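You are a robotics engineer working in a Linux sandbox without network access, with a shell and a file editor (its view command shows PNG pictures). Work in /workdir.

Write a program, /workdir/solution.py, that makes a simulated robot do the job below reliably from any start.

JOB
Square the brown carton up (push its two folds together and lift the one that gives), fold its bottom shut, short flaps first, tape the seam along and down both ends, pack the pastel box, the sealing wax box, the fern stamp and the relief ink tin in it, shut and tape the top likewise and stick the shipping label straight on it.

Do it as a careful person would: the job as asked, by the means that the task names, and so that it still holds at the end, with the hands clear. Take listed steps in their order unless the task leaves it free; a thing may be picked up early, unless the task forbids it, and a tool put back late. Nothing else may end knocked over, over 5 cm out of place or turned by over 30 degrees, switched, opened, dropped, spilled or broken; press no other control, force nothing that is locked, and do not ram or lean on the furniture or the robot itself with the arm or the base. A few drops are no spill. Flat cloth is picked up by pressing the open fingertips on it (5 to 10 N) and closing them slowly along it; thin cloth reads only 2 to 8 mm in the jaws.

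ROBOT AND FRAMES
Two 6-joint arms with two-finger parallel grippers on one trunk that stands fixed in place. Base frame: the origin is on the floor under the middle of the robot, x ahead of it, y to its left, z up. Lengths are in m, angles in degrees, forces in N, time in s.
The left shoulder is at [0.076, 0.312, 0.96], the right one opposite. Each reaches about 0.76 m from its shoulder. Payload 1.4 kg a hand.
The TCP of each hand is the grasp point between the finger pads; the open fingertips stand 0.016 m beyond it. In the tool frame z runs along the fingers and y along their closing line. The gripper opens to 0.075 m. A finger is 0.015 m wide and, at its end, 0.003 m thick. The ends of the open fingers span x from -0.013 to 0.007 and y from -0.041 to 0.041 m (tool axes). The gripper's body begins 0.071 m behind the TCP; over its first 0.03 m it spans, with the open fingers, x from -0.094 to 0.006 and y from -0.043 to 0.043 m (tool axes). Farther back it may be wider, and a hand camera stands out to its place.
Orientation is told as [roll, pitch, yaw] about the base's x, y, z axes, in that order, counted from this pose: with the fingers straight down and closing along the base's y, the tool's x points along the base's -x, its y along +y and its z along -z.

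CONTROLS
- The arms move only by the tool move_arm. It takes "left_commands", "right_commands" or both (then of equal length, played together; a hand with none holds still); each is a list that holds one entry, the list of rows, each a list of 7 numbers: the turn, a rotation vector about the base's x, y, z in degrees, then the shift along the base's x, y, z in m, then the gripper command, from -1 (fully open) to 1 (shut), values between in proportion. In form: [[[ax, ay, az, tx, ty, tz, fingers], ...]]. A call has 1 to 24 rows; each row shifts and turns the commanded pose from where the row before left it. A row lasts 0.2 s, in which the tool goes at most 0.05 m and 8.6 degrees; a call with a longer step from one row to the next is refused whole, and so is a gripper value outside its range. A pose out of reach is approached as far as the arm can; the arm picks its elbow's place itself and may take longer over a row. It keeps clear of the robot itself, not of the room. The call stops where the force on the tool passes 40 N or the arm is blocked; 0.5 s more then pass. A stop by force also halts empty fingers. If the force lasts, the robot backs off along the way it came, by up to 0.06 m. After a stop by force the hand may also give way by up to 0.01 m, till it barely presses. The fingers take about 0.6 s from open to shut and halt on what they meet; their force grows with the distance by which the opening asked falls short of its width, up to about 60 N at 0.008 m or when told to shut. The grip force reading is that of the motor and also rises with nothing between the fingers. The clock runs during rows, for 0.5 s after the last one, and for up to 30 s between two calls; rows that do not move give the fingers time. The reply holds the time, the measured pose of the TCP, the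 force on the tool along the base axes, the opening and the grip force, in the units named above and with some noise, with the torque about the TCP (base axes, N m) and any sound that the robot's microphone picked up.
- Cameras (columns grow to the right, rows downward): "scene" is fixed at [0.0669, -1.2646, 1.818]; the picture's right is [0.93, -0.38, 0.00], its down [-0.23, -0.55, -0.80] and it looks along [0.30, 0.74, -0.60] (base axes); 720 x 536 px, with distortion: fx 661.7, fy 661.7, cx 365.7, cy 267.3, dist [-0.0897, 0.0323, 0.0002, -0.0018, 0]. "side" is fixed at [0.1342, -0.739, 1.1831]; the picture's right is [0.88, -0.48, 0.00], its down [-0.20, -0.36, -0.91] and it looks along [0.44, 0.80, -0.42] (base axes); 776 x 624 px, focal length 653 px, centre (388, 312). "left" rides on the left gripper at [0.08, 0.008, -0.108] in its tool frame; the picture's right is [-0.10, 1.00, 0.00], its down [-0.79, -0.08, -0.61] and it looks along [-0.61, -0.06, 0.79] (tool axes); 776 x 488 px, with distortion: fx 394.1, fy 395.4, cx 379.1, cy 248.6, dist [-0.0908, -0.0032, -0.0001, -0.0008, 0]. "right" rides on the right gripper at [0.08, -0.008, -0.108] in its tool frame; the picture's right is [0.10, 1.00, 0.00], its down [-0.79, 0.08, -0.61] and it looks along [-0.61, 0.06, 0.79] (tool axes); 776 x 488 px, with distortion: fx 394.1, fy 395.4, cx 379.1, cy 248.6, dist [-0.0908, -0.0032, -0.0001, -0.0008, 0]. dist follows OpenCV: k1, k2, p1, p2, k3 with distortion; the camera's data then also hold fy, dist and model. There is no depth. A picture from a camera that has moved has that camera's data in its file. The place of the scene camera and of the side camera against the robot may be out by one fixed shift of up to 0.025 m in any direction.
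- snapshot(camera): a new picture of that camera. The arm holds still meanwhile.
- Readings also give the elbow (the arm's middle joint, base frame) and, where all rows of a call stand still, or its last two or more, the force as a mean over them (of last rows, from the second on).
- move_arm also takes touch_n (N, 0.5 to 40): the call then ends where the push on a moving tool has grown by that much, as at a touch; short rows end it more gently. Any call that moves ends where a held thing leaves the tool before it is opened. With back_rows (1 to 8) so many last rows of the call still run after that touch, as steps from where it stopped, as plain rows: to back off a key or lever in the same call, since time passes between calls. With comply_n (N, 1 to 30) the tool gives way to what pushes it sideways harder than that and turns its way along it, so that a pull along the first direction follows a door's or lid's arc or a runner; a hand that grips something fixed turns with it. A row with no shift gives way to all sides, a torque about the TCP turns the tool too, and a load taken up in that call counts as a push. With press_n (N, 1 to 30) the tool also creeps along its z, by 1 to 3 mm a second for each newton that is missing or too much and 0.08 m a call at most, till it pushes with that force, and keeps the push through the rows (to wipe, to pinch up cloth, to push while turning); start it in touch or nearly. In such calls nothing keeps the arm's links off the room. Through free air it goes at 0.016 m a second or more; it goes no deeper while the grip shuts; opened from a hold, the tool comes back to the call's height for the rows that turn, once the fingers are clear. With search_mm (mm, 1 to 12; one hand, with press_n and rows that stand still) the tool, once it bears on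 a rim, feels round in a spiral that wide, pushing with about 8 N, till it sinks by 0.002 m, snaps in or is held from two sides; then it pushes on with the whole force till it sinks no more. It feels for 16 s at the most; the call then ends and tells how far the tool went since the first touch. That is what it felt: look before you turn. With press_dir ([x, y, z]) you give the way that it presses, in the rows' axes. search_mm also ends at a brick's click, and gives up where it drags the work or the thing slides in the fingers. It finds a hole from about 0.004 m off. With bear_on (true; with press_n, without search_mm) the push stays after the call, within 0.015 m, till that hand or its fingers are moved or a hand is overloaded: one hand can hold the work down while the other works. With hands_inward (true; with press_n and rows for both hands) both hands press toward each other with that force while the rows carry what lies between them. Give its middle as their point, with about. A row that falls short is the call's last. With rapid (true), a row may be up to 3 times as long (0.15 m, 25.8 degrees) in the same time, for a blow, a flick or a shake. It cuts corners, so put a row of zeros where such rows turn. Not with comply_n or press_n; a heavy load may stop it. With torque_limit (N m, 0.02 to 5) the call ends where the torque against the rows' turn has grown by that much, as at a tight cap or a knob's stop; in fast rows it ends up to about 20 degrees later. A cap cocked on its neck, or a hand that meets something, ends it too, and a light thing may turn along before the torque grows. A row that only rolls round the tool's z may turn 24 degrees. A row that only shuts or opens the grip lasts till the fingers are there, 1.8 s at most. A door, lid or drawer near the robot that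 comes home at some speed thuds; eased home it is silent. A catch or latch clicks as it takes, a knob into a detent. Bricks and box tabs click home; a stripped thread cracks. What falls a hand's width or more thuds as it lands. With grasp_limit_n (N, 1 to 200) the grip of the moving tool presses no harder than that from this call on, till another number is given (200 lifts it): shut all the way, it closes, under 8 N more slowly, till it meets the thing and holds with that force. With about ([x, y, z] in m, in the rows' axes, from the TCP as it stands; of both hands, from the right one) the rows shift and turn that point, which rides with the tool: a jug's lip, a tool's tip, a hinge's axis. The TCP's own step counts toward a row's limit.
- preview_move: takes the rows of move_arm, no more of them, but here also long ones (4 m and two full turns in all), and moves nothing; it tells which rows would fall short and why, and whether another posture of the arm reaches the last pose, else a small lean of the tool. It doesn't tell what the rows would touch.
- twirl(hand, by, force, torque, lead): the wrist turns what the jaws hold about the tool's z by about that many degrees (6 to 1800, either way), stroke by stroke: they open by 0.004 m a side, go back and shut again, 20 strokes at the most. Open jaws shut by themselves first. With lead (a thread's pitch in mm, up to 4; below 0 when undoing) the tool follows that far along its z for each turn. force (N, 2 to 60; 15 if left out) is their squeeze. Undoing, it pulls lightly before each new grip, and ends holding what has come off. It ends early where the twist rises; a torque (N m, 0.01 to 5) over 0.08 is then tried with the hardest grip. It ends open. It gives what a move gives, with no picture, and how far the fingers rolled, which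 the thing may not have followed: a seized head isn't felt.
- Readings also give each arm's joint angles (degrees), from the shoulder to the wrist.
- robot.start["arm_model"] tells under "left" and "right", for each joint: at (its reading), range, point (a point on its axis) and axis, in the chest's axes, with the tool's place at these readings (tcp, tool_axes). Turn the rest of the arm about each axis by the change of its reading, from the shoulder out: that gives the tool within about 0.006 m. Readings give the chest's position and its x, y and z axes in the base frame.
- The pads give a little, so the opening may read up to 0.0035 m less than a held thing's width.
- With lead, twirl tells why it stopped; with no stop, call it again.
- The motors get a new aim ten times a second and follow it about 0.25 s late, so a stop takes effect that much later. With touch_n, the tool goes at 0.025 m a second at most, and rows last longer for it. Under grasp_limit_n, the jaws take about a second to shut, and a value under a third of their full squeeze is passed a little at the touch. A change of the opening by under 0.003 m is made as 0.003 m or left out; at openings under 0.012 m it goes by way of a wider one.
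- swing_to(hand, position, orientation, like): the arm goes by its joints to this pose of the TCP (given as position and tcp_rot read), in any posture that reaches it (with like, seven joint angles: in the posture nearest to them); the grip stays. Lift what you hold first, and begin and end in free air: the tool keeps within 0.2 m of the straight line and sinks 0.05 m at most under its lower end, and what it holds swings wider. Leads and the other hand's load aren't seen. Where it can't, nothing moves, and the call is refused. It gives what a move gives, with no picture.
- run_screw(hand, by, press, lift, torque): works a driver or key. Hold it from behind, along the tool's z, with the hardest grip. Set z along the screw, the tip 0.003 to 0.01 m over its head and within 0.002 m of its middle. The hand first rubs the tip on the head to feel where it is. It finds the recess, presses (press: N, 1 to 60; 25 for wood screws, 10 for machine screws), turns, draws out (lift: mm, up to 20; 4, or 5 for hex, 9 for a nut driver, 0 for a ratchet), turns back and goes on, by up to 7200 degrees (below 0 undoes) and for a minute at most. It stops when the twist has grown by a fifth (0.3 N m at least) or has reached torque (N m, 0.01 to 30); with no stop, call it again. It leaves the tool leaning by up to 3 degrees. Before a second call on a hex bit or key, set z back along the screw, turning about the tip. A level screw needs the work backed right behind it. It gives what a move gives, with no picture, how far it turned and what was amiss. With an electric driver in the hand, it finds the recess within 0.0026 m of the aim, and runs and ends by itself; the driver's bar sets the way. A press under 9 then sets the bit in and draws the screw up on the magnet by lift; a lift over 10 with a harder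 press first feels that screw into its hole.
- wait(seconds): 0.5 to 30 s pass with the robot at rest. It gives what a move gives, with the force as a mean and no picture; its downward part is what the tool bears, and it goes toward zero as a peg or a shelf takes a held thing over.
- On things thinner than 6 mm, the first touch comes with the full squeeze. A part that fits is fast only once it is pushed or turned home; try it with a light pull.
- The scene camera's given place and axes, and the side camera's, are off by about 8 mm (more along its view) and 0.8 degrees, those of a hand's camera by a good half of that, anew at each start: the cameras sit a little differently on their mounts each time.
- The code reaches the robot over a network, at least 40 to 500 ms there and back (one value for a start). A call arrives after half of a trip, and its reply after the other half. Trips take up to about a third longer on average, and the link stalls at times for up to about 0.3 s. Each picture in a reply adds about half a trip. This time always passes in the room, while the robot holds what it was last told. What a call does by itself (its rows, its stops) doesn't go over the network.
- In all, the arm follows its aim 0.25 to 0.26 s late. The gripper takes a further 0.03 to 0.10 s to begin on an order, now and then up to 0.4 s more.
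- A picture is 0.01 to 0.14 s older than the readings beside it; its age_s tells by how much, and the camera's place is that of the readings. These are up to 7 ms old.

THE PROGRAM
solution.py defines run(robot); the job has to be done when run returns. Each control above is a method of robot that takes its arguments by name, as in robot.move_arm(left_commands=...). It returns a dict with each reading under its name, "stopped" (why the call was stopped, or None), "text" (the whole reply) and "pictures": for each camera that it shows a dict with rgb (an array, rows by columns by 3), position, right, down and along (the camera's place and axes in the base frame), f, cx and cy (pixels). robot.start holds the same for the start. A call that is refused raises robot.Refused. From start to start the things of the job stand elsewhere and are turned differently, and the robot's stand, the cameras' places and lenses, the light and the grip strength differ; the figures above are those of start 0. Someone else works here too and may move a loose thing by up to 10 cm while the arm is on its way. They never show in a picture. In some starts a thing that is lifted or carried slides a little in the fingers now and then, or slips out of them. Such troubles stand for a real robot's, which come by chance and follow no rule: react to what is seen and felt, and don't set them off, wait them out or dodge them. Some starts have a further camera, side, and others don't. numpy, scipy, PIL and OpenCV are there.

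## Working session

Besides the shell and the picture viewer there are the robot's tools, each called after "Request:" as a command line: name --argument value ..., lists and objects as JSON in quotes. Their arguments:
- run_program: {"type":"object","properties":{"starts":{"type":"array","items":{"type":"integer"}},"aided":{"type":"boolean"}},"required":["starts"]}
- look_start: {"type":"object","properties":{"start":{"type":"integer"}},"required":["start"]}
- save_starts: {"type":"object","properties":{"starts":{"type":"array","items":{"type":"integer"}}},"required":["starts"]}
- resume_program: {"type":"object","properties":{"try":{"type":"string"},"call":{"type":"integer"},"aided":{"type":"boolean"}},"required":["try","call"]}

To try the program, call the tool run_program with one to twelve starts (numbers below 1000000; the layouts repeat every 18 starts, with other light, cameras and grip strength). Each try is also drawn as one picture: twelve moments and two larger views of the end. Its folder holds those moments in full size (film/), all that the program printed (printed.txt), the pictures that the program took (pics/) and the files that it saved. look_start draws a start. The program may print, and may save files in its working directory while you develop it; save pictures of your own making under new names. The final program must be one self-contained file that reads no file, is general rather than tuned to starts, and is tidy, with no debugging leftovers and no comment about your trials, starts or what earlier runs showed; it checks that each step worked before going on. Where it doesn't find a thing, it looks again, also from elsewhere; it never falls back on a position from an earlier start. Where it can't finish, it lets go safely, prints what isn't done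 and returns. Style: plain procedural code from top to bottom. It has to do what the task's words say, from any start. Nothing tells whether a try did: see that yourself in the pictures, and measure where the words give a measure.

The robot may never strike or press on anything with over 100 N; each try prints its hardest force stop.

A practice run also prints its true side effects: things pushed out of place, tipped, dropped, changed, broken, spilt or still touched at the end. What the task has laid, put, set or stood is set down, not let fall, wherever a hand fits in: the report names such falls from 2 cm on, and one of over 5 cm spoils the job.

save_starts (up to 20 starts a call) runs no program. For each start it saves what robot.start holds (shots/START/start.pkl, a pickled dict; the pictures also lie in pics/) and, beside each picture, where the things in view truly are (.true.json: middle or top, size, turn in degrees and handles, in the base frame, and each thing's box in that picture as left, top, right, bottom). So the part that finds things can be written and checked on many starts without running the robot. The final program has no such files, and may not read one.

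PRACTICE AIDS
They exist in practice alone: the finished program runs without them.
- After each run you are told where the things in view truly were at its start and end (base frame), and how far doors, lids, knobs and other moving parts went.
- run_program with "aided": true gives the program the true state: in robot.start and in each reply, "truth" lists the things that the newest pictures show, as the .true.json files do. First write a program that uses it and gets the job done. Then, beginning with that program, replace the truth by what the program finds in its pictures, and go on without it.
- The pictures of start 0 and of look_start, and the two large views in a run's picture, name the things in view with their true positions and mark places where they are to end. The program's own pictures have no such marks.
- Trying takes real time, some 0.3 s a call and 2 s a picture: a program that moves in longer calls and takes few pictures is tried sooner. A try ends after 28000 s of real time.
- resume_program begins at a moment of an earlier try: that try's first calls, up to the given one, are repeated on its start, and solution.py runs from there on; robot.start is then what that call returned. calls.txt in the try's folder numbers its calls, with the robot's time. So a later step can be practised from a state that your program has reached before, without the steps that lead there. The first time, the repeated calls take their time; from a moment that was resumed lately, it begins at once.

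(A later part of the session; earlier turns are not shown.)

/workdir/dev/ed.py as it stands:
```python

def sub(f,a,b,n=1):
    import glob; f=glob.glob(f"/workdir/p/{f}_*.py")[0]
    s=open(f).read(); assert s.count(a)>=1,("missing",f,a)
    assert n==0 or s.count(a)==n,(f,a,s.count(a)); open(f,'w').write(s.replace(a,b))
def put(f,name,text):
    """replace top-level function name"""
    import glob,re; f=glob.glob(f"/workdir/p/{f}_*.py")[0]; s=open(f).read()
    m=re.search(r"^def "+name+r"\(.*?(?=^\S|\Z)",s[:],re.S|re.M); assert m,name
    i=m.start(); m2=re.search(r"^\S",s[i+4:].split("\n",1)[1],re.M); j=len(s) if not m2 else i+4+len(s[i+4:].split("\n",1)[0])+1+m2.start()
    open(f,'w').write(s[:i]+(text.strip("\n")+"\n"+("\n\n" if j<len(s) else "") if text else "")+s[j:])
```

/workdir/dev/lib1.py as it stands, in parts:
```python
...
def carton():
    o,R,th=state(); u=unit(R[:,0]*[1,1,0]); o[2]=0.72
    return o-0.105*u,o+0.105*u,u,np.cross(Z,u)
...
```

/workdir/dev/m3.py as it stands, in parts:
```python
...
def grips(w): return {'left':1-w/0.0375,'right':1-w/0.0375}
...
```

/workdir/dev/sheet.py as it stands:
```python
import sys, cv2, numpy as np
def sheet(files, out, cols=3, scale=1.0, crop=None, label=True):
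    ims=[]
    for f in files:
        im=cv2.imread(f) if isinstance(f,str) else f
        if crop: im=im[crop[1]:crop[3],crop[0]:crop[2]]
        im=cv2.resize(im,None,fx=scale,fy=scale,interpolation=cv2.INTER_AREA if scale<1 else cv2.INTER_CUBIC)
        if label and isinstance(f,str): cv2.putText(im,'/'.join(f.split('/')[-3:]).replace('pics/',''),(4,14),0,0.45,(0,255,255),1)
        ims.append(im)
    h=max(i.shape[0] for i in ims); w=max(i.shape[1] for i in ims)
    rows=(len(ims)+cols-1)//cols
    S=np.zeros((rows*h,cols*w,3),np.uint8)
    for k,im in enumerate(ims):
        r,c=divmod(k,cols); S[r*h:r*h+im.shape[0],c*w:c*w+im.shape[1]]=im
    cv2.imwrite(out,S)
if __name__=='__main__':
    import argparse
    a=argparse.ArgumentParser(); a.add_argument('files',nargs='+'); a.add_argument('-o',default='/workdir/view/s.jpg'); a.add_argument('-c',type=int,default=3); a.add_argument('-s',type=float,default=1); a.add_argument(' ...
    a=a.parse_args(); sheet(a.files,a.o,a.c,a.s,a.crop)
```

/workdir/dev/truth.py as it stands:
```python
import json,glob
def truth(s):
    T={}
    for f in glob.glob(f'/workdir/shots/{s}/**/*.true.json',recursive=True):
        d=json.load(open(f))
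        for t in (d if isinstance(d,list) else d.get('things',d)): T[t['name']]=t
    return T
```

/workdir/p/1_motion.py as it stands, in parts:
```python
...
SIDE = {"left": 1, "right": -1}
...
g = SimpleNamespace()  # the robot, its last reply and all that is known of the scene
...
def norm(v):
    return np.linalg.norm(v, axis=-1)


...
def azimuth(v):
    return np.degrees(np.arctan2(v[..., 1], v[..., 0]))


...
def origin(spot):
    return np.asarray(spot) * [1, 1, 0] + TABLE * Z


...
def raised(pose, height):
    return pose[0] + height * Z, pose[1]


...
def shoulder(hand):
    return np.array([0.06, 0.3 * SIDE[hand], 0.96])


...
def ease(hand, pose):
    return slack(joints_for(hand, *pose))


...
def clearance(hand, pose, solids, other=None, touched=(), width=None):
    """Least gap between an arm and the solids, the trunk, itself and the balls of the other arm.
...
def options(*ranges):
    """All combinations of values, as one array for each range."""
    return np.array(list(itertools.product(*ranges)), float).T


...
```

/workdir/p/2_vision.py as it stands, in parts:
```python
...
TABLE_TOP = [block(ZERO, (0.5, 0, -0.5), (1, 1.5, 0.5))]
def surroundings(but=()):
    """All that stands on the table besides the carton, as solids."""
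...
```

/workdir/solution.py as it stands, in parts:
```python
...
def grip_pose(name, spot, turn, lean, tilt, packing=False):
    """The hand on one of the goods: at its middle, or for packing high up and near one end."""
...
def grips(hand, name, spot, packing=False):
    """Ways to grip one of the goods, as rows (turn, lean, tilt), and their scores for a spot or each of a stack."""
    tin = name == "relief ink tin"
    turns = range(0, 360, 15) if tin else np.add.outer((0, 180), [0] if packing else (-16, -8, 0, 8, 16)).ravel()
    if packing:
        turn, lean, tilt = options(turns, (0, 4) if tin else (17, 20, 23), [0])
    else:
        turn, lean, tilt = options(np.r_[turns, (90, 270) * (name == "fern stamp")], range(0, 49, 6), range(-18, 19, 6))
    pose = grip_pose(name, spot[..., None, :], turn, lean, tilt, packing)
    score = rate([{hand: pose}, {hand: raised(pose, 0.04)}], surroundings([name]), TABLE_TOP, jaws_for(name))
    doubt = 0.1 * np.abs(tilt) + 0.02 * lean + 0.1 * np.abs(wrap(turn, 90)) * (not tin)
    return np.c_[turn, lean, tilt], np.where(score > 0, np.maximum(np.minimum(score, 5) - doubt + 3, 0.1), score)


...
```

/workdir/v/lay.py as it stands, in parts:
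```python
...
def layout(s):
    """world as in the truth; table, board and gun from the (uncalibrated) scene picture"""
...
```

```bash
cd /workdir; cat v/lib.py | head -60; cat > /tmp/q.py <<'EOF'
exec(open('/workdir/v/lay.py').read())
for s in (3,13,17):
    layout(s); print(s,'table',g.table.round(3),'board',g.board.round(3),'carton',g.carton['spot'].round(3),'gun',g.gun.round(3),'feeder',g.feeder.round(3))
    for n,sp in g.goods.items(): print('   ',n,sp.round(3),'r',round(float(norm((origin(sp)-shoulder('left'))[:2])),3), [round(float(grips(h,n,sp)[1].max()),1) for h in SIDE], round(float(grips('left',n,sp,True)[1].max()),1))
ims=[cv2.imread(f'/workdir/shots/{s}/pics/000_scene.png') for s in (3,13,17)]
cv2.imwrite('/workdir/view/a.jpg',np.hstack([i[60:480,80:720] for i in ims]))
EOF
python3 /tmp/q.py
```

```text
import sys,pickle,glob,json,time,os
sys.path.insert(0,'/workdir/dev')
from truth import truth
from sheet import sheet
for f in sorted(glob.glob('/workdir/p/[1-8]*.py')): exec(compile(open(f).read(),f,'exec'))
np.set_printoptions(precision=3,suppress=True,linewidth=170)
def start(s):
    class R_: start=pickle.load(open(f'/workdir/shots/{s}/start.pkl','rb'))
    begin(R_); return R_.start
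def bgr(L): return np.clip(np.exp(L)-10,0,255).astype(np.uint8)[...,::-1].copy()
def dots(im,uv,col,r=1):
    for p in np.reshape(uv,(-1,2)): cv2.circle(im,tuple(int(round(x*8)) for x in np.clip(p,-999,3000)),int(8*r),col,-1,cv2.LINE_AA,3)
    return im
def load(f,keep=True):
    """develop a recorded shot; keep=True keeps the present calibration/cast"""
    cam,raw,rep,st,tr=pickle.load(open(f,'rb')); raw=dict(raw); raw['rgb']=cv2.imdecode(raw['rgb'],1)
    if keep: st={k:v for k,v in st.items() if k in('way','load','carried','q','want')}
    g.__dict__.update(st); g.reply=rep; pic=develop(raw,cam); pic['truth']=tr; return pic
def shots(run): return sorted(glob.glob(f'/workdir/runs/{run}/shot*.pkl'))
def overlay(pic,solids,col=(0,255,0),im=None):
    im=bgr(pic['log']) if im is None else im; return dots(im,pixel(pic,outline(solids,pic['pose'][0])[0]),col)
def tile(ims,name,cols=3,w=520):
    ims=[cv2.resize(i,(w,int(w*0.66)),interpolation=cv2.INTER_AREA) for i in ims]
    while len(ims)%cols: ims.append(ims[0]*0)
    cv2.imwrite(f'/workdir/view/{name}.jpg',np.vstack([np.hstack(ims[i:i+cols]) for i in range(0,len(ims),cols)]),[1,85])
def run_data(run):
    start(0); g.arm,g.scene_error,g.carton,g.cast,g.table=pickle.load(open(f'/workdir/runs/{run}/cal.pkl','rb')); pics=[load(f) for f in shots(run)]
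    tr={}
    for p in pics[::-1]: tr.update(p['truth'])
    return pics,tr
3 table [ 0.316 -0.725 -3.   ] board [ 0.756 -0.748 -3.   ] carton [ 0.484 -0.331 -3.   ] gun [ 0.419 -0.686 19.002] feeder [  0.702  -0.001 -13.   ]
    relief ink tin [ 0.717 -0.138 14.   ] r 0.79 [-23.1, -2.1] -23.2
    pastel box [  0.567  -0.066 -58.   ] r 0.625 [6.6, 6.2] -23.2
    sealing wax box [   0.445   -0.05  -168.   ] r 0.52 [7.5, 8.0] 7.7
    fern stamp [ 0.546  0.064 17.   ] r 0.54 [7.5, 7.2] 7.5
13 table [ -0.009  -0.24  -43.5  ] board [  0.312  -0.545 -43.5  ] carton [  0.428  -0.153 -52.   ] gun [ -0.035  -0.33  -30.   ] feeder [  0.672   0.01  -45.   ]
    relief ink tin [0.563 0.044 6.   ] r 0.564 [7.4, 7.2] -23.2
    pastel box [  0.566   0.185 -98.   ] r 0.519 [7.4, -23.1] -4.4
    sealing wax box [  0.429   0.13  164.   ] r 0.406 [8.0, 6.6] 7.7
    fern stamp [  0.644   0.111 122.   ] r 0.614 [6.0, -23.1] -23.2
17 table [  0.072  -0.073 -45.   ] board [  0.378  -0.379 -45.   ] carton [  0.313  -0.13  -46.   ] gun [  0.015  -0.27  -30.   ] feeder [  0.615   0.007 -35.   ]
    relief ink tin [  0.464   0.035 -41.   ] r 0.483 [8.0, 7.6] 8.0
    pastel box [ 0.423  0.172 30.   ] r 0.385 [8.0, 7.3] 7.7
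    sealing wax box [ 0.547  0.087 74.   ] r 0.532 [6.8, 5.9] -11.6
    fern stamp [ 0.56  -0.103 -9.   ] r 0.642 [5.6, 7.2] -23.2
```

View /workdir/view/a.jpg

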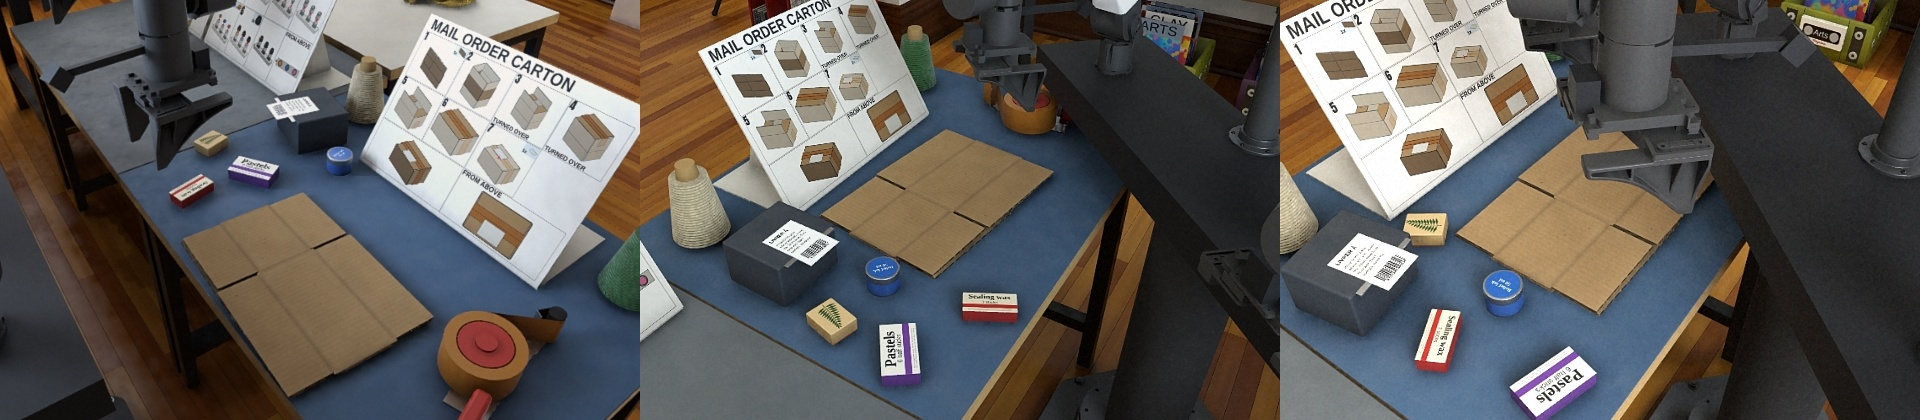

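```bash
cd /workdir; cat > /tmp/q.py <<'EOF'
exec(open('/workdir/v/lay.py').read())
layout(3); name='relief ink tin'; sp=g.goods[name]
az=azimuth(origin(sp)-shoulder('right'))
for lean in (42,48,52,56,60):
    out=[]
    for d in (-15,0,15):
        pose=grip_pose(name,sp,az-sp[2]+d,lean,0)
        out.append((round(float(ease('right',pose)),1),round(float(ease('right',raised(pose,0.04))),1),round(1000*float(clearance('right',pose,surroundings([name]),None,TABLE_TOP,0.075)))))
    print(lean,out)
EOF
python3 /tmp/q.py
```

```text
42 [(-21.3, -21.3, 19), (-21.3, -21.3, 23), (-21.3, -21.3, 30)]
48 [(-11.6, -12.5, 5), (-6.6, -7.1, 25), (-11.6, -12.5, 32)]
52 [(-1.1, -1.0, -4), (1.9, 2.1, 22), (-1.1, -1.0, 22)]
56 [(5.0, 5.6, -11), (7.6, 8.1, 11), (5.0, 5.6, 11)]
60 [(9.5, 10.5, -11), (11.8, 12.8, 1), (9.5, 10.5, 1)]
```

```bash
cd /workdir; cat > /tmp/e.py <<'EOF'
exec(open('/workdir/dev/ed.py').read())
sub(4,'''        turn, lean, tilt = options(np.r_[turns, (90, 270) * (name == "fern stamp")], range(0, 49, 6), range(-18, 19, 6))''','''        turn, lean, tilt = options(np.r_[turns, (90, 270) * (name == "fern stamp")], np.r_[0:49:6, 52, 56],
                                   range(-18, 19, 6))''')
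EOF
python3 /tmp/e.py; (python3 v/sim.py 3 > /tmp/s0.txt &  python3 v/sim.py 9 > /tmp/s5.txt; wait); cat /tmp/s0.txt /tmp/s5.txt; cat > dev/go <<'EOF'
#!/bin/bash
# dev/go minutes [x-name]: dev build with a wall-clock limit
cd /workdir; echo $(( $(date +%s) + 60*$1 )) > deadline; dev/mk ${2:-all}; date
EOF
chmod +x dev/go; dev/go 55
```

```text
--- 3 t=1178 calls=452 pics=142 cpu=150
  fold_short_flaps[57s] arms4@fold_short_flaps:379
  fold_long_flaps[42s] arms7@swing_flaps:367
  topple[50s] easel-1@transfer:247
  fold_short_flaps[59s] arms3@fold_short_flaps:379
  fold_long_flaps[42s] arms13@swing_flaps:367
  label -23,-2,-9,-4,-4,-12,-5,-23,-10,-23,-23,-23,-23,-23
  DONE
--- 9 t=1149 calls=444 pics=141 cpu=114
  square_up[87s] arms14@square_up:172 lackl-13@locate_carton:209
  fold_short_flaps[54s] arms3@swing_flaps:367
  fold_long_flaps[45s] arms13@swing_flaps:367
  fold_short_flaps[57s] arms3@fold_short_flaps:379
  spot tape the carton 440,-220,35 1
  turn_to[27s] arms-1@turn_to:435
  fold_long_flaps[43s] arms10@swing_flaps:367
  label 8,6,7,10,9,10,9,10,4,10,-2,10,-11,5
  DONE
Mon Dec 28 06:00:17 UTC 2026
```

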